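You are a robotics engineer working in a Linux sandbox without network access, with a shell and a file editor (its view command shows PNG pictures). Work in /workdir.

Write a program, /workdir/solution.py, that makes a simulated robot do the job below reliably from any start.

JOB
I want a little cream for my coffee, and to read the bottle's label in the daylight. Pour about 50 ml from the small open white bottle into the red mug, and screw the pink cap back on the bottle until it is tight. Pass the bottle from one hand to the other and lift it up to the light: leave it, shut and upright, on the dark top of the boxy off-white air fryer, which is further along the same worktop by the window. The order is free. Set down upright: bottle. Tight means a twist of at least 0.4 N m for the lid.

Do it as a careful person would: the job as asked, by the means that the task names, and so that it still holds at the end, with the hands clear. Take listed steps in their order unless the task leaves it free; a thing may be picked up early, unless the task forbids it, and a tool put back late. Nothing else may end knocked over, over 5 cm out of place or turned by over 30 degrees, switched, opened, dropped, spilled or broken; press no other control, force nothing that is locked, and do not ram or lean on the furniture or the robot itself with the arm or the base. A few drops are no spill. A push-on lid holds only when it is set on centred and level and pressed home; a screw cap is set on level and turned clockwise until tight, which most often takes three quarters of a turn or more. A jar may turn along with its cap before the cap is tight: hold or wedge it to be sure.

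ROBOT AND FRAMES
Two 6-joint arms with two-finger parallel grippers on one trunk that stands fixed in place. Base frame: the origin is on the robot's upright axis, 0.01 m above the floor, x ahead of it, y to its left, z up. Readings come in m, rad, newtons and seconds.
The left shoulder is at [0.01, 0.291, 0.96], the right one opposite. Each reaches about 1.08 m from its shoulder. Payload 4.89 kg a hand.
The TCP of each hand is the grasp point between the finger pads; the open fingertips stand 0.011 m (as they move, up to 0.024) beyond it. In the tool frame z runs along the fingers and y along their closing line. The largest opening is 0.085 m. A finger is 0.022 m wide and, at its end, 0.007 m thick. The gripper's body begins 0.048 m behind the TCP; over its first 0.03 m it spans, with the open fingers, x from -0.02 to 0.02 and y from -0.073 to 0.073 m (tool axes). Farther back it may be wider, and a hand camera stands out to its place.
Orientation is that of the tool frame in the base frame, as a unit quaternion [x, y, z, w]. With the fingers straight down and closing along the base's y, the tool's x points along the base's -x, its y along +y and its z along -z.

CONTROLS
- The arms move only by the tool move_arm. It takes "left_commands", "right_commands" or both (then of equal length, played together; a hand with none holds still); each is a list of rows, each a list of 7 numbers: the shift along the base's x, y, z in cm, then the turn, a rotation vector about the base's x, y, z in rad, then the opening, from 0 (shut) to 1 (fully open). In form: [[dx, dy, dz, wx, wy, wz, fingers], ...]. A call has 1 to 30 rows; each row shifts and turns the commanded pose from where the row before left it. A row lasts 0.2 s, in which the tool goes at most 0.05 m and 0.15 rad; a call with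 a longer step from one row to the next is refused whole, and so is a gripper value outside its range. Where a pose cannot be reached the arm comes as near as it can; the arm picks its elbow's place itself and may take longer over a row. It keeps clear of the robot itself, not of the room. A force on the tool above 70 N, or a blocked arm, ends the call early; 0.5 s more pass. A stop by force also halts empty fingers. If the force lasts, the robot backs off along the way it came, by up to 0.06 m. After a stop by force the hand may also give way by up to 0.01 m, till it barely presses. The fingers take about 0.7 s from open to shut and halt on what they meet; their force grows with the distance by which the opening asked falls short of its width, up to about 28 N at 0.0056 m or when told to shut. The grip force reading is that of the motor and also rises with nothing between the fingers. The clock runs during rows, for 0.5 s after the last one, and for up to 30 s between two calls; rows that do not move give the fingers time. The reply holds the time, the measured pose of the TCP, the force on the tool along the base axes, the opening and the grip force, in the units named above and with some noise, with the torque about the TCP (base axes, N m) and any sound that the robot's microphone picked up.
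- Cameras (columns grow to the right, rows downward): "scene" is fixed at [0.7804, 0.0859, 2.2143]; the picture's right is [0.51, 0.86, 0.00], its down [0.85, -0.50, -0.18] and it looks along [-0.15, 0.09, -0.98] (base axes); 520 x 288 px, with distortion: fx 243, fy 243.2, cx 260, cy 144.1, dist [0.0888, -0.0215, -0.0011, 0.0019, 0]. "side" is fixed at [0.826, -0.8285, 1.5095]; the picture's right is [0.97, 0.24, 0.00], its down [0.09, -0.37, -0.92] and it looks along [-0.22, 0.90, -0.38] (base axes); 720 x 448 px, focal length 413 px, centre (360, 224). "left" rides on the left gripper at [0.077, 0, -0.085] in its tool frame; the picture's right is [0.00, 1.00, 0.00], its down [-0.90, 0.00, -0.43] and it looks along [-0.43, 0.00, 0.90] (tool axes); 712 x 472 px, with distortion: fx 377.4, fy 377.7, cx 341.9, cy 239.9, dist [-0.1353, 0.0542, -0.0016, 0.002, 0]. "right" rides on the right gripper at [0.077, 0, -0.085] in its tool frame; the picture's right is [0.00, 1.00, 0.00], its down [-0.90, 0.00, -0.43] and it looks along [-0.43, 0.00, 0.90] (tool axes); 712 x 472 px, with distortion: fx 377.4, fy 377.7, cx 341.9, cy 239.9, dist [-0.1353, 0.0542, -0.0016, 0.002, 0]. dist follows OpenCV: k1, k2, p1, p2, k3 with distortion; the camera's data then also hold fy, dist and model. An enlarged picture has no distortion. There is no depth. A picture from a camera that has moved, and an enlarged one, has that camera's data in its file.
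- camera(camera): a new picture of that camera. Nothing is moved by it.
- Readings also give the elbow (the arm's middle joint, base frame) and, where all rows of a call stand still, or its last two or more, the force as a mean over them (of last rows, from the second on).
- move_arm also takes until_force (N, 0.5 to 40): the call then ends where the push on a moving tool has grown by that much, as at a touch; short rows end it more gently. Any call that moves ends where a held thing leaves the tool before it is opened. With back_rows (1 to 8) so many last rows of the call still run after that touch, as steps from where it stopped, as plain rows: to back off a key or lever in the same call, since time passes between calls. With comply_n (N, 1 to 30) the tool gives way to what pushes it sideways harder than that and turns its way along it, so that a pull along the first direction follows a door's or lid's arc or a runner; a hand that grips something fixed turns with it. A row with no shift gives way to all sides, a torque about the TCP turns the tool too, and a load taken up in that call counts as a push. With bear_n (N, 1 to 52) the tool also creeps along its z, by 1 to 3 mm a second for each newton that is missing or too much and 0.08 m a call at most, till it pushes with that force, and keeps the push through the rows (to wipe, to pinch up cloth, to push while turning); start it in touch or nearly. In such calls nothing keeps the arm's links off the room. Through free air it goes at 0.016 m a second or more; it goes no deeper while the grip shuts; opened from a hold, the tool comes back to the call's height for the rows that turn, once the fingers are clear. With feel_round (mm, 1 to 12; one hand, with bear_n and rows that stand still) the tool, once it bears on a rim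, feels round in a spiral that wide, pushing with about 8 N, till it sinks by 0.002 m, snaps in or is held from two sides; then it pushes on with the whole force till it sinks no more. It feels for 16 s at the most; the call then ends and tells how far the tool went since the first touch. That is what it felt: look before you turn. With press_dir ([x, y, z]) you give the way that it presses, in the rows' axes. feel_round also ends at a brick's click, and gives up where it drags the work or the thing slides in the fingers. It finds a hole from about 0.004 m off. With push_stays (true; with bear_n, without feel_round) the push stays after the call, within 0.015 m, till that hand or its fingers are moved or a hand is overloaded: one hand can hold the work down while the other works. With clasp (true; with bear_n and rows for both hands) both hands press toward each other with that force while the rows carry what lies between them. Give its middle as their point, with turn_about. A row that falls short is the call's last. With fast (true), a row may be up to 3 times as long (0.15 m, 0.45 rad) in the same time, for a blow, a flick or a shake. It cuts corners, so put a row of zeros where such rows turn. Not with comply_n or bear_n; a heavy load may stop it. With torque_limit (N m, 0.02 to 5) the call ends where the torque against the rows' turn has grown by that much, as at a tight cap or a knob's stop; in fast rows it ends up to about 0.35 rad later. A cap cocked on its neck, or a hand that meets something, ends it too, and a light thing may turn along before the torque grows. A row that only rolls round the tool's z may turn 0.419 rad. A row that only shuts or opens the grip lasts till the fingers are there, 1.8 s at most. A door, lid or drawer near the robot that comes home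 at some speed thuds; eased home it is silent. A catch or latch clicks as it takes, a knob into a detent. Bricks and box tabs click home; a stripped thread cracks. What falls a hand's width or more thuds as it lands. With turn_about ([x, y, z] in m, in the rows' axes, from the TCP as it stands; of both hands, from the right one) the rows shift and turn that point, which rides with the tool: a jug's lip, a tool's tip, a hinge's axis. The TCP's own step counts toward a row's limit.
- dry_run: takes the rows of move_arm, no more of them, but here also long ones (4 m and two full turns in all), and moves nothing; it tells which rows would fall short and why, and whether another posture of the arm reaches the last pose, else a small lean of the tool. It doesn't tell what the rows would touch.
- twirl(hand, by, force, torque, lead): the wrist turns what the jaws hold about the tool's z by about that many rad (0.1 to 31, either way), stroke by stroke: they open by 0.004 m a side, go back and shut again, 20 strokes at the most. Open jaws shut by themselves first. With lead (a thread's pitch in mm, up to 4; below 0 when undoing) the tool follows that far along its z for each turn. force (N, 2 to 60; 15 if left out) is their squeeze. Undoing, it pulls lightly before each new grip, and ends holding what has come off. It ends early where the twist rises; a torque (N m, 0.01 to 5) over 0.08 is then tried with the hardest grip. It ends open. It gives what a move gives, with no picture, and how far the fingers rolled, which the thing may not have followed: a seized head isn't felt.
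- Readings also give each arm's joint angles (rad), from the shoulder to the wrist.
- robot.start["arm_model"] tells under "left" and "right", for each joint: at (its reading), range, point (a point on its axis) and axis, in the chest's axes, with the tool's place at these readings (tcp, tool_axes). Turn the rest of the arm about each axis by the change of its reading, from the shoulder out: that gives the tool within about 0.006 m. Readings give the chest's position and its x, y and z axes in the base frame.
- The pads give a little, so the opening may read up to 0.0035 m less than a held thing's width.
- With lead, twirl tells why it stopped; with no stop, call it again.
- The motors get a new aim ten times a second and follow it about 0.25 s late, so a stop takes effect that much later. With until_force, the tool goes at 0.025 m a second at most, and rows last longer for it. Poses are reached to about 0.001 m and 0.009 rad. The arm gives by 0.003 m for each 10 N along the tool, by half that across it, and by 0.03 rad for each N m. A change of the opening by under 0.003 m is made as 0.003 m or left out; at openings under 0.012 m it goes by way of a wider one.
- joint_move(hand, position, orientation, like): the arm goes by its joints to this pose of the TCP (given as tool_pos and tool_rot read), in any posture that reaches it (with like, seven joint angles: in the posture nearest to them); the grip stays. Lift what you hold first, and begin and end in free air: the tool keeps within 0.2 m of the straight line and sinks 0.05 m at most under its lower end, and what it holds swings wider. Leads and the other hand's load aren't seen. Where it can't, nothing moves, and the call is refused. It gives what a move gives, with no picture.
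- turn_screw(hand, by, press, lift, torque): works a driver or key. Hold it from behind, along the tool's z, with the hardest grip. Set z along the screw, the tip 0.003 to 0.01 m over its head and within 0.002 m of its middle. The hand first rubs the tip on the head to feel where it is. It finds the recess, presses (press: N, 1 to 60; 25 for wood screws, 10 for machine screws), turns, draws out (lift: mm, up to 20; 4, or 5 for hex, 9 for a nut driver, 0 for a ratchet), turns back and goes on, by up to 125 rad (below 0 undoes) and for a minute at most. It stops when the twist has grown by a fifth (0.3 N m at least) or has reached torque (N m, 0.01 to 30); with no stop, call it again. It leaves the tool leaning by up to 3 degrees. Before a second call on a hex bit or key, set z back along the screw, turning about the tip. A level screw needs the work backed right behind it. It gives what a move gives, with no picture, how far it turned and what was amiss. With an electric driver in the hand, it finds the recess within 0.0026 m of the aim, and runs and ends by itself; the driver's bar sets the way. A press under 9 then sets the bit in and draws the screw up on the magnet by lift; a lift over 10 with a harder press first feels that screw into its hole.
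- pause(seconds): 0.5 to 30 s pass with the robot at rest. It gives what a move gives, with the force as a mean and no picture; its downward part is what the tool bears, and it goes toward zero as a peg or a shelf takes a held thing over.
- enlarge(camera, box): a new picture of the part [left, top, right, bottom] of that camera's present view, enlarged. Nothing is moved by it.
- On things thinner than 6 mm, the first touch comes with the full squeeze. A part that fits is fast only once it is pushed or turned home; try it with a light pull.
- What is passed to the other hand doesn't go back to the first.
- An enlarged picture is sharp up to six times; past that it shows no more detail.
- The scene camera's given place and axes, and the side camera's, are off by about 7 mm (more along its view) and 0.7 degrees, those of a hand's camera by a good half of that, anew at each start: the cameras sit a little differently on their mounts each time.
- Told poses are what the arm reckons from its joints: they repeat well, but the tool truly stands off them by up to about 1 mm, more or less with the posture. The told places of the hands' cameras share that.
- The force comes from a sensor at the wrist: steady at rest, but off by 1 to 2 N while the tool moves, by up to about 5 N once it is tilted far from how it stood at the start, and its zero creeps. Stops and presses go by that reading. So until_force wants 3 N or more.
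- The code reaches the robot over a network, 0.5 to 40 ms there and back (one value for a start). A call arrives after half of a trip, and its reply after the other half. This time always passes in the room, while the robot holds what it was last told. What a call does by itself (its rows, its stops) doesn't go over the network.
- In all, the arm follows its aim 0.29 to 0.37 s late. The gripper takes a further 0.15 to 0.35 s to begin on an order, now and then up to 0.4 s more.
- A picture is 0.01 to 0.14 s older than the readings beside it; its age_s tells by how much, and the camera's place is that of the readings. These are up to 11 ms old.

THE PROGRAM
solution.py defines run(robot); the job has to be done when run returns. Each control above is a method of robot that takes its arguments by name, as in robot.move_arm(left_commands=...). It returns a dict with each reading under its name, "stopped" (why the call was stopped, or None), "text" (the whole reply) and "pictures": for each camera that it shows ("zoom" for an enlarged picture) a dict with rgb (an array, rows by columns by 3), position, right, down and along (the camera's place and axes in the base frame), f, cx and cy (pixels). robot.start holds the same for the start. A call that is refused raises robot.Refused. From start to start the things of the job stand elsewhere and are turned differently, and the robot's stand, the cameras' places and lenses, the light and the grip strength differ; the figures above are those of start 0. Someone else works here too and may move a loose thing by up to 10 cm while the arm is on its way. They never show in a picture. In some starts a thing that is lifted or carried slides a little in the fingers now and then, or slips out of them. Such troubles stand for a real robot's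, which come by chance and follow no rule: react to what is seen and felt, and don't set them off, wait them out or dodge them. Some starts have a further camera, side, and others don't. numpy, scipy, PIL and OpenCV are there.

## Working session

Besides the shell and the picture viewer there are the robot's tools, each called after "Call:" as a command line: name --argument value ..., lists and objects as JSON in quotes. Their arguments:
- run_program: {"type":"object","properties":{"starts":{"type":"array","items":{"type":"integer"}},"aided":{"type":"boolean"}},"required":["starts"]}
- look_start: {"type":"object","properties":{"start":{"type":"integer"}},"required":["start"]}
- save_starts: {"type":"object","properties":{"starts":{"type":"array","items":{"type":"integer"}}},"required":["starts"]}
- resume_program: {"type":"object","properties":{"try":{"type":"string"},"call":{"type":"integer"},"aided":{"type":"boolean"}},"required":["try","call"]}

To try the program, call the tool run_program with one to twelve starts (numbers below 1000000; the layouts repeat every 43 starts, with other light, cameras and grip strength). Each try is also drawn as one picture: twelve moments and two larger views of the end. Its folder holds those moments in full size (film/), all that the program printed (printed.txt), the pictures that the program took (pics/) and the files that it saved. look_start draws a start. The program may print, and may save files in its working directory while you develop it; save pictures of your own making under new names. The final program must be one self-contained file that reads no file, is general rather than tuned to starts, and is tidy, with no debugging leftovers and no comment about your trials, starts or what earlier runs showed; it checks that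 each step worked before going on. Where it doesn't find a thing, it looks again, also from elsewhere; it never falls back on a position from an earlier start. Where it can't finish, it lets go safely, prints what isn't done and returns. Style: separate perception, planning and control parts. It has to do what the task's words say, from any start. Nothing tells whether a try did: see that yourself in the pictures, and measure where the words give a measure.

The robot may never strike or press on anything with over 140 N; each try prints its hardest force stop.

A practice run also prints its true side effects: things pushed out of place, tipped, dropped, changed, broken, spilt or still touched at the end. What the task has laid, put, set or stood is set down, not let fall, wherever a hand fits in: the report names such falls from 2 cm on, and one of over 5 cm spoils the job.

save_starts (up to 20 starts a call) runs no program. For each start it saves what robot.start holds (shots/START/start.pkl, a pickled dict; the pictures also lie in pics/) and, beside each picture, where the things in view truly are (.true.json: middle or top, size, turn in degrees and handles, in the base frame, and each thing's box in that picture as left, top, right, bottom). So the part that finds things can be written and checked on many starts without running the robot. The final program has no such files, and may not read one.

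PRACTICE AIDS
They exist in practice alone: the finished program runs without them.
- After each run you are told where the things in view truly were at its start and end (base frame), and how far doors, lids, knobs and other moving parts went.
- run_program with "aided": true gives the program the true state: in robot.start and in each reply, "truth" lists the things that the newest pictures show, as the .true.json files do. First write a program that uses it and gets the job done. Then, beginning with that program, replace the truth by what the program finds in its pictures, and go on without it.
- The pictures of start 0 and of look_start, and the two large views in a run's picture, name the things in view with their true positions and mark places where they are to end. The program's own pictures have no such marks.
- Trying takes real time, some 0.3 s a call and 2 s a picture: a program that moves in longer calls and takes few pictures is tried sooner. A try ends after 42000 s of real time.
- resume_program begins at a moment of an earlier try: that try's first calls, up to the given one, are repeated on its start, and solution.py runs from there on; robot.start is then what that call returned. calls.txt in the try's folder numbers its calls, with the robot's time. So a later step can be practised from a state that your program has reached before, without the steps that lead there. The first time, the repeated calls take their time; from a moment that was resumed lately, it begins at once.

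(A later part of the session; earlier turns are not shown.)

```bash
cd /workdir && cat dev/build.sh && wc -l dev/parts/* && cat dev/parts/p1* dev/parts/p3a* dev/parts/p3b*
```

```text
#!/bin/bash
# build.sh [final] [extra files]
cd /workdir
python3 - "$@" <<'PY'
import sys,glob
s='\n\n\n'.join(open(f).read().strip('\n') for f in sorted(glob.glob('dev/parts/p*.py')))+'\n'
if sys.argv[1:2]!=['final']: s+=''.join(open(f).read() for f in ['dev/dbg.py']+sys.argv[1:])
open('solution.py','w').write(s);compile(s,'s','exec');exec(s,{})
PY
  113 dev/parts/p1.py
  255 dev/parts/p2a.py
  174 dev/parts/p2b.py
   84 dev/parts/p3a.py
  312 dev/parts/p3b.py
  184 dev/parts/p4a.py
  303 dev/parts/p4b.py
  340 dev/parts/p4c.py
 1765 total
"""Pour 50 ml of cream into the mug, pass the bottle to the other hand, screw its cap on and
stand it on the air fryer.

The file has four parts: geometry, perception, planning and control. Poses are 4 x 4 matrices
in the base frame; a thing's own frame has its origin in the middle of its foot and z up.
"""
import copy
from collections import namedtuple

import cv2
import numpy as np
from scipy import ndimage
from scipy.spatial import cKDTree
from scipy.spatial.transform import Rotation

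# ======================================================================================
# Geometry
# ======================================================================================

UP = np.array([0.0, 0.0, 1.0])
DEG = np.pi / 180

# Sizes of the things in m; a profile lists (height, radius).
BOTTLE_HEIGHT, BOTTLE_RADIUS, NECK_RADIUS, HEEL_ROUNDING = 0.158, 0.030, 0.016, 0.005
BOTTLE_PROFILE = ((0.0, 0.025), (0.006, BOTTLE_RADIUS), (0.0925, BOTTLE_RADIUS),
                  (0.138, NECK_RADIUS), (BOTTLE_HEIGHT, NECK_RADIUS))
COLLAR_HEIGHT, COLLAR_RADIUS, COLLAR_ROUNDING = 0.141, 0.019, 0.0011
CAP_HEIGHT, CAP_RADIUS, CAP_ROUNDING = 0.016, 0.0188, 0.0023
CAP_RESTING, CAP_HOME = 0.1475, 0.145  # heights of its lower edge on the bottle, loose and screwed down
CAP_PROFILE = ((0.0, CAP_RADIUS), (CAP_HEIGHT, CAP_RADIUS))
MUG_HEIGHT, MUG_RADIUS, MUG_BORE, MUG_FLOOR = 0.092, 0.040, 0.036, 0.008
MUG_PROFILE = ((0.0, MUG_RADIUS), (MUG_HEIGHT, MUG_RADIUS))
HANDLE_HEIGHT, HANDLE_REACH = 0.080, 0.073
HANDLE_LINE = np.array([(0.05, 0, 0.073), (0.056, 0, 0.073), (0.063, 0, 0.071), (0.067, 0, 0.062),
                        (0.067, 0, 0.05), (0.067, 0, 0.038)])
FRYER_HEIGHT, FRYER_SLAB = 0.300, 0.012
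FRYER_BODY, FRYER_TOP = (0.140, 0.130), (0.125, 0.115)  # half the depth, half the width
WORKTOP_HEIGHT = 0.90  # the kitchen standard, as a first guess until it is measured
HEADROOM = 0.60  # from a worktop up to its wall cupboards


def unit(v):
    v = np.asarray(v, float)
    return v / np.maximum(np.linalg.norm(v, axis=-1, keepdims=True), 1e-12)


def heading(azimuth):
    return np.stack([np.cos(azimuth), np.sin(azimuth), np.zeros_like(azimuth)], axis=-1)


def azimuth_of(v):
    return float(np.arctan2(v[1], v[0]))


def turn(rotvec):
    return Rotation.from_rotvec(rotvec).as_matrix()


def pose(position=(0, 0, 0), axes=None):
    matrix = np.eye(4)
    matrix[:3, 3] = position
    if axes is not None:
        matrix[:3, :3] = axes
    return matrix


def inverse(frame):
    return pose(-frame[:3, :3].T @ frame[:3, 3], frame[:3, :3].T)


def carry(frame, points):
    """Points given in a frame, expressed in that frame's parent."""
    return np.asarray(points, float) @ frame[:3, :3].T + frame[:3, 3]


def shifted(frame, shift):
    return pose(shift) @ frame


def nudged(frame, change):
    """A pose moved by a shift and a rotation vector in its own axes."""
    return frame @ pose(change[:3], turn(change[3:]))


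def backed(tool, distance):
    """The tool pose drawn back along its fingers."""
    return tool @ pose((0, 0, -distance))


def difference(start, end):
    """The shift and the rotation vector that lead from one pose to another."""
    return end[:3, 3] - start[:3, 3], Rotation.from_matrix(end[:3, :3] @ start[:3, :3].T).as_rotvec()


def between(start, end, step, angle):
    """Evenly spaced poses on the straight way to the end pose, which is included."""
    shift, rotvec = difference(start, end)
    count = int(max(1, np.ceil(np.linalg.norm(shift) / step), np.ceil(np.linalg.norm(rotvec) / angle)))
    return [pose(start[:3, 3] + shift * k / count, turn(rotvec * k / count) @ start[:3, :3])
            for k in range(1, count + 1)]


def pointing(azimuth, pitch, roll=0.0):
    """Tool axes with the fingers along an azimuth and pitched down; unrolled, the camera is on top."""
    z = np.cos(pitch) * heading(azimuth) - np.sin(pitch) * UP
    y = heading(azimuth - np.pi / 2)
    return np.column_stack([np.cross(y, z), y, z]) @ turn(roll * UP)


def swing(start, end):
    """The least rotation that takes one direction into another."""
    axis = np.cross(start, end)
    return turn(unit(axis) * np.arctan2(np.linalg.norm(axis), start @ end))
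# ======================================================================================
# Planning: what the arms reach, what is in their way, and the poses for each step
# ======================================================================================

SIDEWAYS, DOWNWARD = -1, 1  # the wrist's two postures, named after the grasps that they suit
CAMERA_PLACE = np.array([0.077, 0.0, -0.085])  # in the tool's frame


class Arm:
    """Closed-form kinematics of one arm, with its lengths taken from the robot's own model."""

    def __init__(self, start, side):
        model = start["arm_model"][side]
        points, axes = np.array(model["point"]) + start["chest position"], np.array(model["axis"])
        across = axes[1]
        self.base, self.sense, self.limits = points[0], np.sign(axes[0][2]), np.array(model["range"])
        self.upper = np.linalg.norm(np.cross(points[3] - points[1], across))
        self.fore = np.linalg.norm(np.cross(points[4] - points[3], across))
        self.offset = abs((points[5] - points[0]) @ across)
        self.crank = abs((points[6] - points[5]) @ axes[5])
        self.hand = abs((np.add(model["tcp"], start["chest position"]) - points[5]) @ axes[6])

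    def solve(self, tool, posture):
        """Joint angles and the places of the joints from elbow to hand; (None, None) out of reach."""
        fingers = tool[:3, 2]
        wrist = tool[:3, 3] - self.hand * fingers
        spoke = wrist - self.base
        if np.hypot(spoke[0], spoke[1]) < self.offset + 0.02:
            return None, None
        bearing = azimuth_of(spoke) - self.sense * np.arcsin(self.offset / np.hypot(spoke[0], spoke[1]))
        ahead, across = heading(bearing), heading(bearing + np.pi / 2)
        crank = posture * unit(np.cross(fingers, across))
        out, up = (spoke - self.crank * crank) @ np.column_stack([ahead, UP])
        cosine = (out ** 2 + up ** 2 - self.upper ** 2 - self.fore ** 2) / (2 * self.upper * self.fore)
        if abs(cosine) > 1:
            return None, None
        elbow = np.arccos(cosine)
        shoulder = np.arctan2(out, up) - np.arctan2(self.fore * np.sin(elbow), self.upper + self.fore * cosine)
        flex = shoulder + elbow + np.pi / 2 - np.arctan2(crank @ ahead, crank[2])
        angles = np.array([self.sense * bearing, shoulder, 0.0, elbow,
                           (flex - self.limits[4, 0]) % (2 * np.pi) + self.limits[4, 0],
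                           posture * np.arccos(np.clip(self.sense * fingers @ across, -1, 1)),
                           self.sense * np.arctan2(crank @ tool[:3, 1], -crank @ tool[:3, 0])])
        if np.any(angles < self.limits[:, 0]) or np.any(angles > self.limits[:, 1]):
            return None, None
        knuckle = wrist - self.crank * crank
        return angles, np.array([self.base + self.upper * (np.sin(shoulder) * ahead + np.cos(shoulder) * UP),
                                 knuckle - self.sense * self.offset * across, knuckle, wrist])

    def strain(self, angles):
        """Zero in a relaxed posture; grows near a joint's end, a straight elbow or a straight wrist."""
        slack = np.delete(np.minimum(angles - self.limits[:, 0], self.limits[:, 1] - angles), 2)
        return float(np.sum(ramp(slack, 0.2, 0.0) ** 2) * 4 + ramp(angles[3], 0.6, 0.0) ** 2 * 4
                     + ramp(abs(np.sin(angles[5])), 0.45, 0.0) ** 2 * 6)


def hand_spheres(gap):
    """Spheres (x, y, z, radius in the tool's frame) that cover the gripper and its camera."""
    finger = np.array([(0, gap / 2 + 0.001, 0.006, 0.011), (0, gap / 2 + 0.001, -0.010, 0.011),
                       (0, gap / 2 + 0.006, -0.026, 0.013), (0, gap / 2 + 0.012, -0.045, 0.018),
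                       (0, gap / 4 + 0.033, -0.068, 0.021), (0, 0.03, -0.09, 0.03)])
    body = [(0, 0, z, 0.04) for z in np.arange(-0.11, -0.29, -0.03)]
    fittings = [(-0.036, 0, -0.088, 0.021), (-0.036, 0, -0.106, 0.021), (0.081, 0, -0.096, 0.027)]
    return np.vstack([finger, finger * (1, -1, 1, 1), body, fittings])


def link_spheres(joints):
    """Spheres that cover the forearm and the wrist."""
    elbow, forearm, knuckle, wrist = joints
    centres = np.vstack([np.linspace(elbow, forearm, 6), np.linspace(forearm, knuckle, 3)[1:],
                         knuckle + 0.3 * (knuckle - wrist), (knuckle + wrist) / 2])
    return np.column_stack([centres, np.full(len(centres), 0.05)])


def placed(frame, spheres):
    return np.column_stack([carry(frame, spheres[:, :3]), spheres[:, 3]])


def view_pose(target, distance, azimuth, elevation, roll):
    """The tool pose from which the hand's camera looks at a target."""
    sight = pointing(azimuth, elevation, roll)
    return pose(target - distance * sight[:, 2], sight @ turn((0, 22 * DEG, 0))) @ pose(-CAMERA_PLACE)


BOTTLE_SPHERES = np.array([(0, 0, height, np.interp(height, *np.transpose(BOTTLE_PROFILE)))
                           for height in np.arange(0.031, 0.16, 0.02)])
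HIGH_GRIP, GRIP_SPACING = 0.078, 0.037  # the first hand's height on the bottle; the second holds this much lower
TAKING_PITCH = 15 * DEG
HIGHEST_GRIP = 0.088  # above this the fingers would come onto the bottle's shoulder
CAP_BEYOND_TCP = 0.015  # the cap is held at the very tips of the fingers
DEEPEST_CAP = 0.007  # with its edge less far beyond the TCP, the fingertips would meet the bottle's shoulder
SQUARE_CAP_HOLD = pose((0, 0, CAP_BEYOND_TCP + CAP_HEIGHT / 2), turn((0, np.pi, 0)))
CAP_GAP, FULL_GAP = 0.056, 0.085
CARRY_HEIGHT = 0.14  # the bottle clears the mug by so much that it may slide down in the fingers
PASS_HEIGHT = 0.18
APPROACH_TILTS = np.array([0, 28, 55]) * DEG
UNMOVED = 0.009  # a thing that is seen this near to its known place has not been moved
PROFILES = {BOTTLE: BOTTLE_PROFILE, CAP: CAP_PROFILE, MUG: MUG_PROFILE}
SURROUNDS = {BOTTLE: BOTTLE_RADIUS + 0.02, CAP: CAP_RADIUS + 0.012, MUG: HANDLE_REACH + 0.015}
Grasp = namedtuple("Grasp", "tool gap")


def level_distance(points, place):
    return np.linalg.norm((points - place)[..., :2], axis=-1)


class Room:
    """What is known of the room, and how near to it some spheres come."""

    def __init__(self):
        self.height, self.fryer = WORKTOP_HEIGHT, None
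        self.things = dict.fromkeys((BOTTLE, CAP, MUG))  # the poses of those that stand on the worktop
        self.clutter = self.bare = np.zeros((0, 3))

    def furnish(self, frames, clutter, bare):
        """Take over a survey. The things are known by their shapes, so they don't count as clutter."""
        self.things, self.bare = {thing: frames[thing] for thing in self.things}, bare
        for thing, frame in self.things.items():
            clutter = clutter[level_distance(clutter, frame[:3, 3]) > SURROUNDS[thing]]
        self.clutter = clutter
        self.correct(frames)

    def correct(self, frames):
        """Take over better measured places for the things that have stayed where they were."""
        for thing, frame in self.things.items():
            if level_distance(frame[:3, 3], frames[thing][:3, 3]) < UNMOVED:
                self.things[thing] = pose(frames[thing][:3, 3], frame[:3, :3])
        self.height = self.fryer[2, 3] = frames[MUG][2, 3]

    def obstacles(self, spared=None):
        """A search tree of the points that are taken up, without the thing to be worked on."""
        points, ring = [self.clutter], heading(np.arange(0, 360, 15) * DEG)
        for thing, frame in self.things.items():
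            if thing is not spared:
                heights, radii = np.transpose(PROFILES[thing])
                points += [carry(frame, ring * np.interp(height, heights, radii) + height * UP)
                           for height in np.linspace(0, heights[-1], 12)]
        if spared is not MUG:
            points += [carry(self.things[MUG], HANDLE_LINE + (0.004, side, 0.004)) for side in (-0.005, 0.005)]
        return cKDTree(np.vstack(points))

    def clearance(self, spheres):
        """Each sphere's distance from the worktop's level, the robot's mast, the fryer and the wall cupboards."""
        centres = spheres[:, :3]
        distances = [centres[:, 2] - self.height, level_distance(centres, 0.0) - 0.08]
        if self.fryer is not None:
            local = carry(inverse(self.fryer), centres)
            depth, width = FRYER_BODY
            for low, high in (((-depth, -width, 0), (depth, width, FRYER_HEIGHT)),
                              ((-depth - 0.06, -0.08, 0), (0, 0.08, FRYER_HEIGHT - 0.04)),
                              ((-0.06, -2, HEADROOM), (1, 2, 2))):
                distances.append(np.linalg.norm(local - np.clip(local, low, high), axis=1))
        return np.min(distances, axis=0) - spheres[:, 3]


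class Pour:
    """The bottle's poses while it tilts toward an azimuth, with the hand's fingers along another."""

    def __init__(self, azimuth, hand_azimuth):
        self.toward, self.hand_azimuth = heading(azimuth), hand_azimuth

    def tool(self, mug, held, tilt, high=False):
        """The lip is over the mug's middle, and as low as the rim allows; or the whole bottle is above the rim."""
        axes = turn(tilt * np.cross(UP, self.toward)) @ upright(held, np.zeros(3), self.hand_azimuth)[:3, :3]
        heights = np.linspace(0, BOTTLE_HEIGHT, 160)
        under = np.cos(tilt) * self.toward - np.sin(tilt) * UP
        underside = np.outer(heights, axes[:, 2]) + np.outer(np.interp(heights, *np.transpose(BOTTLE_PROFILE)), under)
        lip = underside[-1]
        below = np.interp(level_distance(underside, lip) * (not high),
                          (MUG_RADIUS + 0.002, MUG_RADIUS + 0.008, HANDLE_REACH, HANDLE_REACH + 0.02),
                          (MUG_HEIGHT, HANDLE_HEIGHT, HANDLE_HEIGHT, CAP_HEIGHT + 0.01))
        clear = (CARRY_HEIGHT - MUG_HEIGHT) * np.cos(tilt) if high else 0.008
        rise = np.max(below + lip[2] - underside[:, 2]) + clear
        return pose(mug[:3, 3] + rise * UP - lip, axes) @ inverse(held)


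def upright(held, place, azimuth):
    """The pose of a held bottle standing at a place, turned so that the fingers point along an azimuth."""
    return pose(place, turn((azimuth - azimuth_of(inverse(held)[:3, 2])) * UP))


def side_grasp(bottle, height, azimuth, pitch):
    return pose(carry(bottle, height * UP), swing(UP, bottle[:3, 2]) @ pointing(azimuth, pitch))


def stand_off(grasp, share=1.0):
    """A pose on the sloping way by which a hand comes to a standing bottle, and leaves it."""
    return shifted(grasp, share * (0.09 * UP - 0.06 * heading(azimuth_of(grasp[:3, 2]))))


def from_above(place, azimuth):
    return pose(place, pointing(azimuth, np.pi / 2, np.pi))


def on_neck(tool, held, bottle, height):
    """The tool pose, rolled as it is, that has the held cap's lower edge at a height on the bottle's axis."""
    cap = tool @ held
    return pose(carry(bottle, height * UP), swing(cap[:3, 2], bottle[:3, 2]) @ cap[:3, :3]) @ inverse(held)


def screwing(tool, axis, angle, shift=np.zeros(3)):
    """The poses by which a tool turns clockwise about a frame's z while it is shifted."""
    shares = np.linspace(0, 1, int(abs(angle) / 0.14) + 2)[1:]
    return [shifted(axis @ pose(axes=turn(-share * angle * UP)) @ inverse(axis) @ tool, share * shift)
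            for share in shares]


def cheapest(options):
    """The best plan of (penalty, plan, function giving its further cost) entries; None if all are impossible."""
    best, least = None, np.inf
    for penalty, plan, cost in sorted(options, key=lambda option: option[0]):
        if penalty >= least:
            break
        total = penalty + cost(plan)
        if total < least:
            best, least = plan, total
    return best


class Planner:
    """Chooses the poses of one arm."""

    def __init__(self, arm, room):
        self.arm, self.room = arm, room
        self.side = np.sign(arm.base[1])

    def rest(self, posture):
        """A pose in free air near the robot."""
        place = np.array([0.46, 0.30 * self.side, self.room.height + 0.36])
        if posture == DOWNWARD:
            return from_above(place - (0.06, 0, 0), 0.0)
        return pose(place - (0, 0.06 * self.side, 0.04), pointing(-25 * DEG * self.side, 30 * DEG))

    def parking(self, posture):
        """The arc on which the resting hand swings outward, which lets the other arm reach across."""
        return screwing(self.rest(posture), pose(self.arm.base), -75 * DEG * self.side)

    def turnover(self, posture):
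        """For each posture a pose from which a short swing of one wrist joint leads to the other's."""
        ahead, inward = heading(30 * DEG * self.side), heading(-60 * DEG * self.side)
        wrist = self.arm.base + 0.38 * ahead + self.arm.offset * inward
        wrist[2] = self.room.height + 0.44
        fingers, camera = np.cos(0.5) * inward - posture * np.sin(0.5) * unit(ahead + UP), unit(UP - ahead)
        return pose(wrist + self.arm.hand * fingers, np.column_stack([camera, np.cross(fingers, camera), fingers]))

    def bearing(self, place):
        return azimuth_of(place - self.arm.base)

    def cost(self, way, posture, gap=FULL_GAP, held=None, obstacles=None):
        """How hard and how tight the straight moves between some poses are; infinite if they can't be made."""
        tools = way[:1] + [tool for start, end in zip(way, way[1:]) for tool in between(start, end, 0.04, 0.25)]
        strain, crowding, before = 0.0, 0.0, None
        for tool in tools:
            angles, joints = self.arm.solve(tool, posture)
            if angles is None or (before is not None and np.abs(angles - before).max() > 1.2):
                return np.inf
            spheres = np.vstack([placed(tool, hand_spheres(gap)), link_spheres(joints)])
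            if held is not None:
                spheres = np.vstack([spheres, placed(tool @ held, BOTTLE_SPHERES)])
            clearance = self.room.clearance(spheres)
            if clearance.min() < 0:
                return np.inf
            tight = 10 * np.sum(ramp(clearance, 0.025, -0.025) ** 3)
            if obstacles is not None:
                gaps = obstacles.query(spheres[:, :3], distance_upper_bound=0.08)[0] - spheres[:, 3]
                tight += 10 * np.sum(ramp(gaps, 0.025, -0.025) ** 3)
            strain, crowding, before = max(strain, self.arm.strain(angles)), max(crowding, tight), angles
        return strain + crowding

    def view(self, target, distance, azimuth, elevation, roll):
        """A pose from which the camera sees a target about as asked."""
        return cheapest((abs(aside) + 5 * abs(farther),
                         view_pose(target, distance + farther, azimuth + aside, elevation, roll),
                         lambda tool: self.cost([tool], DOWNWARD))
                        for aside in np.arange(-60, 61, 10) * DEG for farther in (-0.05, 0.0, 0.08))

    def bottle_grasps(self, bottle, obstacles):
        """Options for a side grasp of the standing bottle; the flatter it is, the more its camera sees when pouring."""
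        def cost(grasp):
            way = [self.rest(SIDEWAYS), shifted(grasp.tool, CARRY_HEIGHT * UP), stand_off(grasp.tool), grasp.tool]
            return self.cost(way[::-1], SIDEWAYS, grasp.gap, obstacles=obstacles)

        ahead = self.bearing(bottle[:3, 3]) + 0.2 * self.side
        return [(0.1 * abs(aside) + steep + narrow,
                 Grasp(side_grasp(bottle, HIGH_GRIP, ahead + aside, pitch * DEG), gap), cost)
                for aside in np.arange(-70, 71, 5) * DEG for pitch, steep in ((8, 0.0), (14, 0.8), (20, 3.0))
                for gap, narrow in ((0.080, 0.0), (0.068, 0.5))]

    def bottle_grasp(self, bottle):
        return cheapest(self.bottle_grasps(bottle, self.room.obstacles(BOTTLE)))

    def handy_place(self):
        """A bare place on the worktop from which this hand can best pick the bottle up."""
        room, obstacles, places = self.room, self.room.obstacles(BOTTLE), []
        balls = np.column_stack([room.bare + 0.1 * UP, np.full(len(room.bare), BOTTLE_RADIUS)])
        roomy = room.bare[(room.clearance(balls) > 0.02) & (obstacles.query(room.bare)[0] > BOTTLE_RADIUS + 0.015)]
        for place in roomy[np.argsort(level_distance(roomy, self.arm.base))]:
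            if all(level_distance(place, other) > 0.018 for other in places):
                places.append(place)
        grasp = cheapest(option for place in places[:12] for option in self.bottle_grasps(pose(place), obstacles))
        return None if grasp is None else np.append(grasp.tool[:2, 3], room.height)

    def pour(self, tool, held):
        """A way of pouring in which the hand is beside and above the bottle, so that its camera sees into the mug."""
        mug, obstacles = self.room.things[MUG], self.room.obstacles(MUG)

        def cost(pour):
            way = [tool] + [pour.tool(mug, held, tilt, high=True) for tilt in APPROACH_TILTS]
            way += [pour.tool(mug, held, tilt * DEG) for tilt in (62, 80, 98)]
            return self.cost(way, SIDEWAYS, 2 * BOTTLE_RADIUS, held, obstacles)

        bearing = self.bearing(mug[:3, 3])
        return cheapest((0.4 * abs(aside + np.sign(skew) * 0.3), Pour(bearing + aside - skew, bearing + aside), cost)
                        for aside in np.arange(-70, 71, 10) * DEG for skew in (55 * DEG, -55 * DEG))

    def glances(self, held, place):
        """Poses in which the camera sees a place on the worktop past the held bottle."""
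        for distance, aside in (0.30, 30), (0.30, -30), (0.22, 35), (0.22, -35), (0.40, 25), (0.40, -25):
            foot = place + PASS_HEIGHT * UP - distance * heading(self.bearing(place))
            tool = upright(held, foot, self.bearing(place) + aside * DEG) @ inverse(held)
            if np.isfinite(self.cost([tool], SIDEWAYS, held=held)):
                yield tool

    def waiting(self, held):
        """A pose in which the bottle is held upright, out of the other arm's way."""
        foot = np.array([0.50, 0.24 * self.side, self.room.height + PASS_HEIGHT])
        return upright(held, foot, -25 * DEG * self.side) @ inverse(held)

    def meeting(self, held, taker):
        """The bottle's pose for the pass and for capping, with the hands well apart on either side of it."""
        def cost(bottle):
            give, take = bottle @ inverse(held), taker.take(bottle, held)
            above = from_above(bottle[:3, 3] + (BOTTLE_HEIGHT + 0.05) * UP, 0.0)
            return (self.cost([give, backed(give, 0.11)], SIDEWAYS) + taker.cost([backed(take, 0.11), take], SIDEWAYS)
                    + self.cost([above], DOWNWARD))

        places = [np.array([x, y, self.room.height + PASS_HEIGHT])
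                  for x in (0.58, 0.54, 0.50, 0.46) for y in (-0.06, 0.0, 0.06)]
        return cheapest((3 * level_distance(place, (0.58, 0, 0)), upright(held, place, -65 * DEG * self.side), cost)
                        for place in places)

    def take(self, bottle, held):
        """The grasp with which this hand takes the bottle over, below the other hand."""
        other = bottle @ inverse(held)
        height = inverse(held)[2, 3] - GRIP_SPACING
        return side_grasp(bottle, height, azimuth_of(other[:3, 2]) - 130 * DEG * self.side, TAKING_PITCH)

    def cap_grasp(self, cap):
        """A grasp of the lying cap with the fingertips just clear of the worktop, slanted only if need be."""
        obstacles = self.room.obstacles(CAP)

        def grasp(aside, slant):
            pads = cap[:3, 3] + (0.004 + 0.005 * np.cos(slant) + 0.011 * np.sin(slant)) * UP
            return backed(pose(pads, pointing(self.bearing(pads) + aside, np.pi / 2 - slant, np.pi)), CAP_BEYOND_TCP)

        def cost(tool):
            return self.cost([self.rest(DOWNWARD), *self.over(tool), tool], DOWNWARD, CAP_GAP, obstacles=obstacles)

        return cheapest((0.2 * abs(aside) + 6 * slant, grasp(aside, slant), cost)
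                        for aside in np.arange(-90, 91, 15) * DEG for slant in np.array([0, 15, 30]) * DEG)

    def over(self, tool):
        """The two poses by which the hand comes down to a grasp from above."""
        return [shifted(tool, 0.13 * UP - 0.08 * heading(self.bearing(tool[:3, 3]))), shifted(tool, 0.05 * UP)]

    def carry_to(self, tool, held, place, azimuth, clear):
        """The way on which a held bottle rises clear, goes over a place and comes to stand on it."""
        standing = upright(held, place, azimuth) @ inverse(held)
        over = shifted(standing, clear * UP)
        return [tool, shifted(tool, max(0.0, over[2, 3] - tool[2, 3]) * UP), over, standing]

    def onto_fryer(self, tool, held):
        """The way to the fryer's top, as near to its middle as the arm manages with ease."""
        def cost(way):
            return self.cost(way + [stand_off(way[-1])], SIDEWAYS)

        places = [(40 * np.hypot(x, y), carry(self.room.fryer, (x, y, FRYER_HEIGHT)))
                  for x in (-0.005, -0.035, -0.07) for y in (-0.04, 0.0, 0.04)]
        return cheapest((penalty + 0.2 * abs(aside),
                         self.carry_to(tool, held, place, self.bearing(place) + aside, 0.05), cost)
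                        for penalty, place in places for aside in np.arange(-45, 46, 15) * DEG)

    def reaches_fryer(self):
        held = inverse(side_grasp(pose(), HIGH_GRIP - GRIP_SPACING, 0.0, TAKING_PITCH))
        return self.onto_fryer(self.waiting(held), held) is not None

    def onto_worktop(self, tool, held, place):
        """The way to a free place on the worktop."""
        obstacles = self.room.obstacles()

        def cost(way):
            return self.cost(way + [stand_off(way[-1])], SIDEWAYS, obstacles=obstacles)

        return cheapest((0.2 * abs(aside),
                         self.carry_to(tool, held, place, self.bearing(place) + aside, CARRY_HEIGHT), cost)
                        for aside in np.arange(-60, 61, 10) * DEG)
```

```bash
cd /workdir && cat dev/parts/p4a* dev/parts/p4b*
```

```text
# ======================================================================================
# Control: the hands, and the steps of the job
# ======================================================================================

SEEN = 0.5  # the least quality of a sighting that is believed
BRISK = {"step": 0.045, "angle": 0.145}  # the pace of an empty hand, in m and rad a row
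TOUCH = 4.0  # the rise of the force, in N, that tells of a touch
Step = namedtuple("Step", "name do")


class Trouble(Exception):
    """A step did not work."""


class Slipped(Trouble):
    """What a hand held has slid too far in its fingers, or out of them."""

    def __init__(self, hand):
        super().__init__(f"the {hand.side} hand's load slipped")
        self.hand = hand


class Hand:
    """One hand: its readings, its moves and its camera."""

    def __init__(self, robot, readings, side, room):
        self.robot, self.readings, self.side = robot, readings, side
        self.plan = Planner(Arm(robot.start, side), room)
        self.opening = 1.0
        self.mount_error = np.zeros(6)
        self.held = None  # the pose of what it holds, in the tool's frame

    def reading(self, name):
        return np.array(self.readings[f"{self.side}_{name}"], float)

    @property
    def tool(self):
        return pose(self.reading("tool_pos"), Rotation.from_quat(self.reading("tool_rot")).as_matrix())

    @property
    def load(self):
        return self.tool @ self.held

    @property
    def posture(self):
        return DOWNWARD if self.reading("joint angles")[5] > 0 else SIDEWAYS

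    @property
    def calibrated(self):
        return self.mount_error.any()

    @property
    def parked(self):
        return level_distance(self.tool[:3, 3], self.plan.parking(self.posture)[-1][:3, 3]) < 0.08

    @property
    def roll(self):
        """The last joint's angle, counted clockwise as seen from behind the hand."""
        return self.plan.arm.sense * self.reading("joint angles")[6]

    def grips(self, radius):
        return self.opening == 0 and -0.0045 < self.reading("finger_gap") - 2 * radius < 0.003

    def call(self, control, **arguments):
        """Use a control and keep its readings; gives the reason if it was stopped."""
        try:
            reply = getattr(self.robot, control)(**arguments)
        except self.robot.Refused as refusal:
            raise Trouble(f"the robot refused a {control} call: {refusal}") from None
        self.readings.update(reply)
        return reply.get("stopped")

    def play(self, tools, **options):
        """Go to each pose in one row; gives the reason if that was stopped."""
        steps = [difference(start, end) for start, end in zip([self.tool, *tools], tools)]
        rows = [[*(100 * shift).tolist(), *rotvec.tolist(), self.opening] for shift, rotvec in steps]
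        for first in range(0, len(rows), 30):
            stopped = self.call("move_arm", **{f"{self.side}_commands": rows[first:first + 30]}, **options)
            if stopped:
                return stopped
        return None

    def head_for(self, *way, step=0.035, angle=0.12):
        """Go through free air along straight lines, as far as the arm can."""
        tools, gap = [self.tool], self.reading("finger_gap")
        for end in way:
            tools += between(tools[-1], end, step, angle)
        stopped = self.play(tools[1:])
        if self.held is not None and self.reading("finger_gap") < gap - 0.004:
            raise Slipped(self)
        if stopped:
            raise Trouble(f"the {self.side} hand did not get through ({stopped})")

    def is_at(self, tool):
        shift, rotvec = difference(self.tool, tool)
        return np.linalg.norm(shift) < 0.006 and np.linalg.norm(rotvec) < 0.05

    def go(self, *way, **pace):
        """Go through free air along straight lines, and make sure of having arrived."""
        self.head_for(*way, **pace)
        if not self.is_at(way[-1]):
            raise Trouble(f"the {self.side} hand did not reach a pose")

    def ease_to(self, end):
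        """Go slowly down among the things; at a touch, go back and give False."""
        start = self.tool
        arrived = not self.play(between(start, end, 0.005, 0.05), until_force=2 * TOUCH) and self.is_at(end)
        if not arrived:
            self.go(start, step=0.015)
        return arrived

    def lower_until_touch(self, end):
        """Go down slowly toward a pose until stopped twice at one height; False if nothing bears the hand."""
        for _ in range(8):
            height = self.tool[2, 3]
            if not self.play(between(self.tool, end, 0.001, 0.02), until_force=TOUCH):
                break
            if height - self.tool[2, 3] < 0.0025:
                return True
        return False

    def shut(self):
        self.opening = 0.0
        self.play([self.tool] * 2)

    def open(self, gap=FULL_GAP):
        self.opening, self.held = gap / FULL_GAP, None
        for _ in range(3):
            self.play([self.tool] * 2)
            if self.reading("finger_gap") > gap - 0.005:
                return
        raise Trouble(f"the {self.side} hand did not open")

    def wait(self, seconds):
        self.call("pause", seconds=seconds)

    def rest(self, posture=None):
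        """Go to the resting pose, if asked in the wrist's other posture."""
        plan, present = self.plan, self.posture
        if self.parked:
            self.go(*plan.parking(present)[::-1], **BRISK)
        if posture not in (None, present):
            self.go(plan.rest(present), plan.turnover(present), **BRISK)
            tool = plan.turnover(posture)
            stopped = self.call("joint_move", hand=self.side, position=tool[:3, 3].tolist(),
                                orientation=Rotation.from_matrix(tool[:3, :3]).as_quat().tolist(),
                                like=plan.arm.solve(tool, posture)[0].tolist())
            if stopped or self.posture != posture:
                raise Trouble(f"the {self.side} wrist did not turn over")
        self.go(plan.rest(self.posture))

    def park(self):
        if not self.parked:
            self.rest()
            self.go(*self.plan.parking(self.posture), **BRISK)

    def withdraw(self):
        """Leave whatever is between the open fingers, and go to rest."""
        self.head_for(stand_off(self.tool) if self.posture == SIDEWAYS else shifted(self.tool, 0.08 * UP), step=0.02)
        self.rest()

    def look(self):
        self.call("camera", camera=self.side)
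        return Picture(self.readings["pictures"][self.side]).mounted(self.mount_error)

    def look_closer(self, picture, point, radius):
        """An enlarged picture of the surroundings of a point."""
        middle, half = picture.project(point), radius * picture.scale_at(point)
        low = np.clip(middle - half, 0, picture.size - 60)
        high = np.clip(middle + half, low + 60, picture.size)
        self.call("enlarge", camera=self.side, box=[int(edge) for edge in (*low, *high)])
        return Picture(self.readings["pictures"]["zoom"]).mounted(self.mount_error)

    def views(self, target, distance, azimuth, directions):
        """Pictures of a target from each (aside, elevation, roll) in degrees that the arm can manage."""
        for aside, elevation, roll in np.multiply(directions, DEG):
            tool = self.plan.view(target, distance, azimuth + aside, elevation, roll)
            if tool is not None:
                if self.posture != DOWNWARD or self.plan.cost([self.tool, tool], DOWNWARD) > 5:
                    self.rest(DOWNWARD)
                self.head_for(tool, **BRISK)
                yield self.look()




class Scout:
    """Finds the things, and keeps what is known of the room up to date."""

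    def __init__(self, room, hand):
        self.room, self.hand = room, hand
        self.sightings = []  # all that the surveying hand's calibration rests on

    def locate_fryer(self, hand):
        """Look round for the fryer. A faint sighting is believed once it recurs at the same place."""
        room, faint = self.room, []
        for bearing in np.array([15, 0, -25, -40, 50, 30]) * DEG:
            if bearing < 0:
                self.hand.park()
            lookout = 0.82 * heading(bearing) + (room.height + 0.22) * UP
            for picture in hand.views(lookout, 0.55, bearing, [(-8, 38, 180)]):
                frame, quality = find_fryer(picture, room.height)
                if quality < SEEN:
                    continue
                if quality > 1.5 * SEEN or any(level_distance(place, frame[:3, 3]) < 0.03 for place in faint):
                    room.fryer = pose(frame[:3, 3], turn(azimuth_of(frame[:3, 0]) * UP))
                    hand.rest()
                    return
                faint.append(frame[:3, 3])
        raise Trouble("the air fryer was not found")

    def survey(self):
        """Find the things on the worktop, measure its height and the camera's mount, and map the clutter."""
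        room, hand = self.room, self.hand
        known = [frame[:3, 3] for frame in room.things.values() if frame is not None]
        lookouts = [0.76 * heading(bearing * DEG) + room.height * UP for bearing in (-14, -55, 15, -35, -14, -70)]
        for lookout in known[:1] + lookouts:
            for overview in hand.views(lookout + 0.05 * UP, 0.56, azimuth_of(lookout) + 6 * DEG, [(0, 54, 180)]):
                glimpses = self.spot([overview], 0.8 * SEEN)
                if glimpses and self.survey_closely(overview, [sighting.frame[:3, 3] for *_, sighting in glimpses]):
                    return
        raise Trouble("the things were not all found standing on the worktop")

    def spot(self, pictures, quality):
        sightings = [(picture, thing, find_anywhere(picture, thing, self.room.height))
                     for picture in pictures for thing in self.room.things]
        return [entry for entry in sightings if entry[2].quality > quality]

    def survey_closely(self, overview, places):
        room, hand = self.room, self.hand
        middle = (np.min(places, axis=0) + np.max(places, axis=0)) / 2
        pictures = list(hand.views(middle + 0.05 * UP, 0.38, azimuth_of(middle) + 10 * DEG,
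                                   [(-20, 50, 260), (0, 32, 180), (25, 70, 100)]))
        sightings = [entry for entry in self.sightings if entry[1] not in room.things] + self.spot(pictures, SEEN)
        error, frames = calibrate(sightings, room.height)
        if len(pictures) < 2 or not all(thing in frames for thing in room.things):
            return False
        self.sightings, hand.mount_error = sightings, error
        pictures = [picture.mounted(error) for picture in (overview, *pictures)]
        frames[MUG] = turned_by_handle(pictures, frames[MUG])
        room.furnish(frames, *map_worktop(pictures, np.append(middle[:2], frames[MUG][2, 3])))
        return True

    def sees_change(self, hand):
        """Whether a hand's camera shows one of the things plainly away from its known place."""
        picture = hand.look()
        sightings = [(find_near(picture, thing, known, 0.15, leeway=0.003), known)
                     for thing, known in self.room.things.items()]
        return any(quality > 1.2 * SEEN and level_distance(frame[:3, 3], known[:3, 3]) > 2 * UNMOVED
                   for (frame, quality), known in sightings)

    def confirm(self, hand, thing):
        """Whether a thing is still in its place; if so, the close view also improves the calibration."""
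        picture, known = hand.look(), self.room.things[thing]
        if hand is not self.hand:
            return self.align(hand, picture, thing, known)
        sighting = find_near(picture, thing, known, 0.012)
        if sighting.quality < SEEN or level_distance(sighting.frame[:3, 3], known[:3, 3]) > UNMOVED:
            return False
        sightings = self.sightings + [(picture, thing, sighting)]
        error, frames = calibrate(sightings, self.room.height)
        if frames:
            self.sightings, hand.mount_error = sightings, error
            self.room.correct(frames)
        return bool(frames)

    @staticmethod
    def align(hand, picture, thing, known):
        """Whether a hand sees a thing at a known pose; a camera that is not calibrated yet is set by it."""
        sighting = find_near(picture, thing, known, 0.02, leeway=0.005)
        if sighting.quality > SEEN and not hand.calibrated:
            hand.mount_error = align_camera(picture, thing, sighting.frame, known)
        return sighting.quality > SEEN

    def track(self, picture, thing, reach, quality):
        """Follow a thing within a reach of its known place; False if it is not seen there."""
        known = self.room.things[thing]
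        sighting = find_near(picture, thing, known, reach)
        if sighting.quality > quality:
            self.room.things[thing] = pose((*sighting.frame[:2, 3], self.room.height), known[:3, :3])
        return sighting.quality > quality

    def seek_mug(self, hand):
        """Find the mug again with the hand that holds the bottle."""
        for tool in hand.plan.glances(hand.held, self.room.things[MUG][:3, 3]):
            hand.go(tool)
            picture = hand.look()
            if self.track(picture, MUG, 0.15, 1.2 * SEEN):
                self.room.things[MUG] = turned_by_handle([picture], self.room.things[MUG])
                return
        raise Trouble("the mug was not found again")


class Carrier:
    """Picks the bottle up, watches how it is held, passes it on and sets it down."""

    def __init__(self, scout, hand, free):
        self.scout, self.room = scout, scout.room
        self.hand, self.free = hand, free  # the first has the bottle, or is to pick it up
        self.outline = BOTTLE
        self.home = None  # the place where the bottle last stood
        self.gap = FULL_GAP  # the opening for which there is room at that place

    def hold(self):
        """See to it that the bottle is in the hand and clear of the worktop."""
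        hand, room = self.hand, self.room
        if hand.held is not None:
            return
        hand.rest(SIDEWAYS)
        if self.scout.sees_change(hand):
            self.scout.survey()
        for _ in range(6):
            grasp = hand.plan.bottle_grasp(room.things[BOTTLE])
            if grasp is None:
                raise Trouble("the bottle is out of reach")
            self.gap, hand.opening = grasp.gap, grasp.gap / FULL_GAP
            self.make_way()
            hand.rest(SIDEWAYS)
            hand.go(stand_off(grasp.tool, 1.5), stand_off(grasp.tool))
            if self.close_in(inverse(room.things[BOTTLE]) @ grasp.tool) and self.lift_off():
                return
            self.start_over()
        raise Trouble("the bottle could not be picked up")

    def make_way(self):
        """The things stand on the surveying hand's side, so the other one has to reach across."""
        if self.free is self.scout.hand:
            self.free.park()

    def start_over(self):
        self.hand.withdraw()
        self.scout.survey()

    def close_in(self, grip):
        """Bring the open fingers round the bottle in stages; False if it has moved or something is in the way."""
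        hand, things = self.hand, self.room.things
        if not self.scout.confirm(hand, BOTTLE):
            return False
        for share in 0.6, 0.0:
            arrived = hand.ease_to(stand_off(things[BOTTLE] @ grip, share))
            if not (arrived and self.scout.track(hand.look(), BOTTLE, 0.012, 0.8 * SEEN)):
                return False
        return np.linalg.norm(difference(hand.tool, things[BOTTLE] @ grip)[0]) < 0.005

    def lift_off(self):
        """Grip the bottle and raise it by stages; if it slips, let it go again where it stood."""
        hand, grasp = self.hand, self.hand.tool
        bottle = self.room.things.pop(BOTTLE)
        hand.shut()
        hand.held, self.home = inverse(grasp) @ bottle, bottle[:3, 3]
        try:
            for height in 0.012, 0.03, 0.06, CARRY_HEIGHT:
                hand.go(shifted(grasp, height * UP), step=0.012)
                self.check(margin=0.005)
        except Slipped:
            self.put_back()
        return hand.held is not None

    def measure(self, picture, outline=None):
        """See how the bottle sits in the fingers; False unless the picture shows it up to its collar."""
        hand = self.hand
        if not self.in_view(picture):
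            return False
        frame, quality = find_held(picture, outline or self.outline, hand.tool, hand.held)
        if quality > SEEN:
            hand.held = frame
        return quality > SEEN

    def in_view(self, picture):
        return picture.shows(picture.project(carry(self.hand.load, COLLAR_HEIGHT * UP)), 20)

    def show_to(self, watcher):
        """Have the free hand see how the bottle sits."""
        middle = carry(self.hand.load, BOTTLE_HEIGHT / 2 * UP)
        directions = [(-aside * watcher.plan.side, elevation, 180) for aside, elevation in ((15, 20), (25, 10))]
        for picture in watcher.views(middle, 0.48, watcher.plan.bearing(middle), directions):
            if self.measure(watcher.look_closer(picture, middle, 0.12)):
                return

    def check(self, margin=0.0):
        """Make sure that the fingers are still well on the bottle's straight part; gives the picture."""
        hand = self.hand
        picture = hand.look()
        missed = not self.measure(picture) and hand.calibrated and self.in_view(picture)
        grip = inverse(hand.held)
        well_held = hand.grips(BOTTLE_RADIUS) and grip[2, 3] < HIGHEST_GRIP - margin and -0.5 < grip[2, 2] < 0.04
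        if missed or not well_held:
            raise Slipped(hand)
        return picture

    def put_back(self, place=None):
        """Stand the bottle on the worktop, at its last place unless another is given."""
        hand, place = self.hand, self.home if place is None else place
        hand.wait(1.0)
        if hand.reading("finger_gap") < NECK_RADIUS:
            hand.open(self.gap)
        else:
            self.measure(hand.look())
            if level_distance(hand.tool[:3, 3], place) > 0.02:
                self.make_way()
                self.bring(hand.plan.onto_worktop(hand.tool, hand.held, place))
            self.set_down(place, self.gap)
        self.room.things[BOTTLE] = pose(place)

    def bring(self, way):
        """Carry the bottle until it is over the way's end; gives the place under it."""
        if way is None:
            raise Trouble("the place for the bottle is out of reach")
        place = (way[-1] @ self.hand.held)[:3, 3]
        self.hand.go(*way[1:-1], step=0.025)
        self.measure(self.hand.look())
        return place

    def set_down(self, place, gap):
        """Lower the bottle upright onto the place under it, and let go once that bears it."""
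        hand = self.hand
        standing = upright(hand.held, place, azimuth_of(hand.tool[:3, 2])) @ inverse(hand.held)
        drop = hand.load[2, 3] - place[2]
        if drop > 0.002:
            hand.go(shifted(standing, min(drop, 0.022) * UP), step=0.012, angle=0.05)
            if not hand.lower_until_touch(shifted(standing, -0.015 * UP)):
                raise Trouble("nothing was felt under the bottle")
        hand.open(gap)

    def relay(self):
        """Stand the bottle where the other hand can pick it up."""
        place = self.free.plan.handy_place()
        if place is None:
            raise Trouble("no place on the worktop is in reach of both hands")
        self.put_back(place)
        self.hand.go(stand_off(self.hand.tool), step=0.015)
        stands = self.scout.track(self.hand.look(), BOTTLE, 0.012, SEEN)
        self.hand.rest()
        if not stands:
            self.scout.survey()
        self.hand, self.free = self.free, self.hand

    def pass_over(self):
        """Hand the bottle over in the air; the giver lets go only when the taker has it."""
        giver, taker = self.hand, self.free
        taker.opening = 1.0
        self.stand_aside()
        taker.rest(SIDEWAYS)
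        self.present()
        for _ in range(3):
            taker.go(backed(taker.plan.take(giver.load, giver.held), 0.11))
            self.check()
            try:
                taker.go(taker.plan.take(giver.load, giver.held), step=0.015)
                taker.shut()
                if taker.grips(BOTTLE_RADIUS):
                    self.measure(giver.look())
                    taker.held, self.hand, self.free = inverse(taker.tool) @ giver.load, taker, giver
            finally:
                self.free.open()
                self.free.go(backed(self.free.tool, 0.11), step=0.02)
            if self.hand is taker:
                self.measure(giver.look())
                giver.rest()
                return
        raise Trouble("the other hand did not get hold of the bottle")

    def present(self):
        """Hold the bottle upright where the free hand can work on it."""
        hand = self.hand
        meeting = hand.plan.meeting(hand.held, self.free.plan)
        if meeting is None:
            raise Trouble("the hands cannot meet")
        hand.go(shifted(hand.tool, max(0.0, meeting[2, 3] - hand.load[2, 3]) * UP), meeting @ inverse(hand.held),
                step=0.025)

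    def stand_aside(self):
        self.hand.go(self.hand.plan.waiting(self.hand.held), step=0.025)

    def stand_on_fryer(self):
        hand, watcher = self.hand, self.free
        self.check()
        place = self.bring(hand.plan.onto_fryer(hand.tool, hand.held))
        self.show_to(watcher)
        self.set_down(place, FULL_GAP)
        hand.go(stand_off(hand.tool), backed(stand_off(hand.tool), 0.05), step=0.015)
        stands = any(find_near(eye.look(), self.outline, pose(place), 0.03, leeway=0.005).quality > SEEN
                     for eye in (hand, watcher))
        watcher.rest()
        hand.rest()
        if not stands:
            raise Trouble("the bottle is not seen standing on the air fryer")
```

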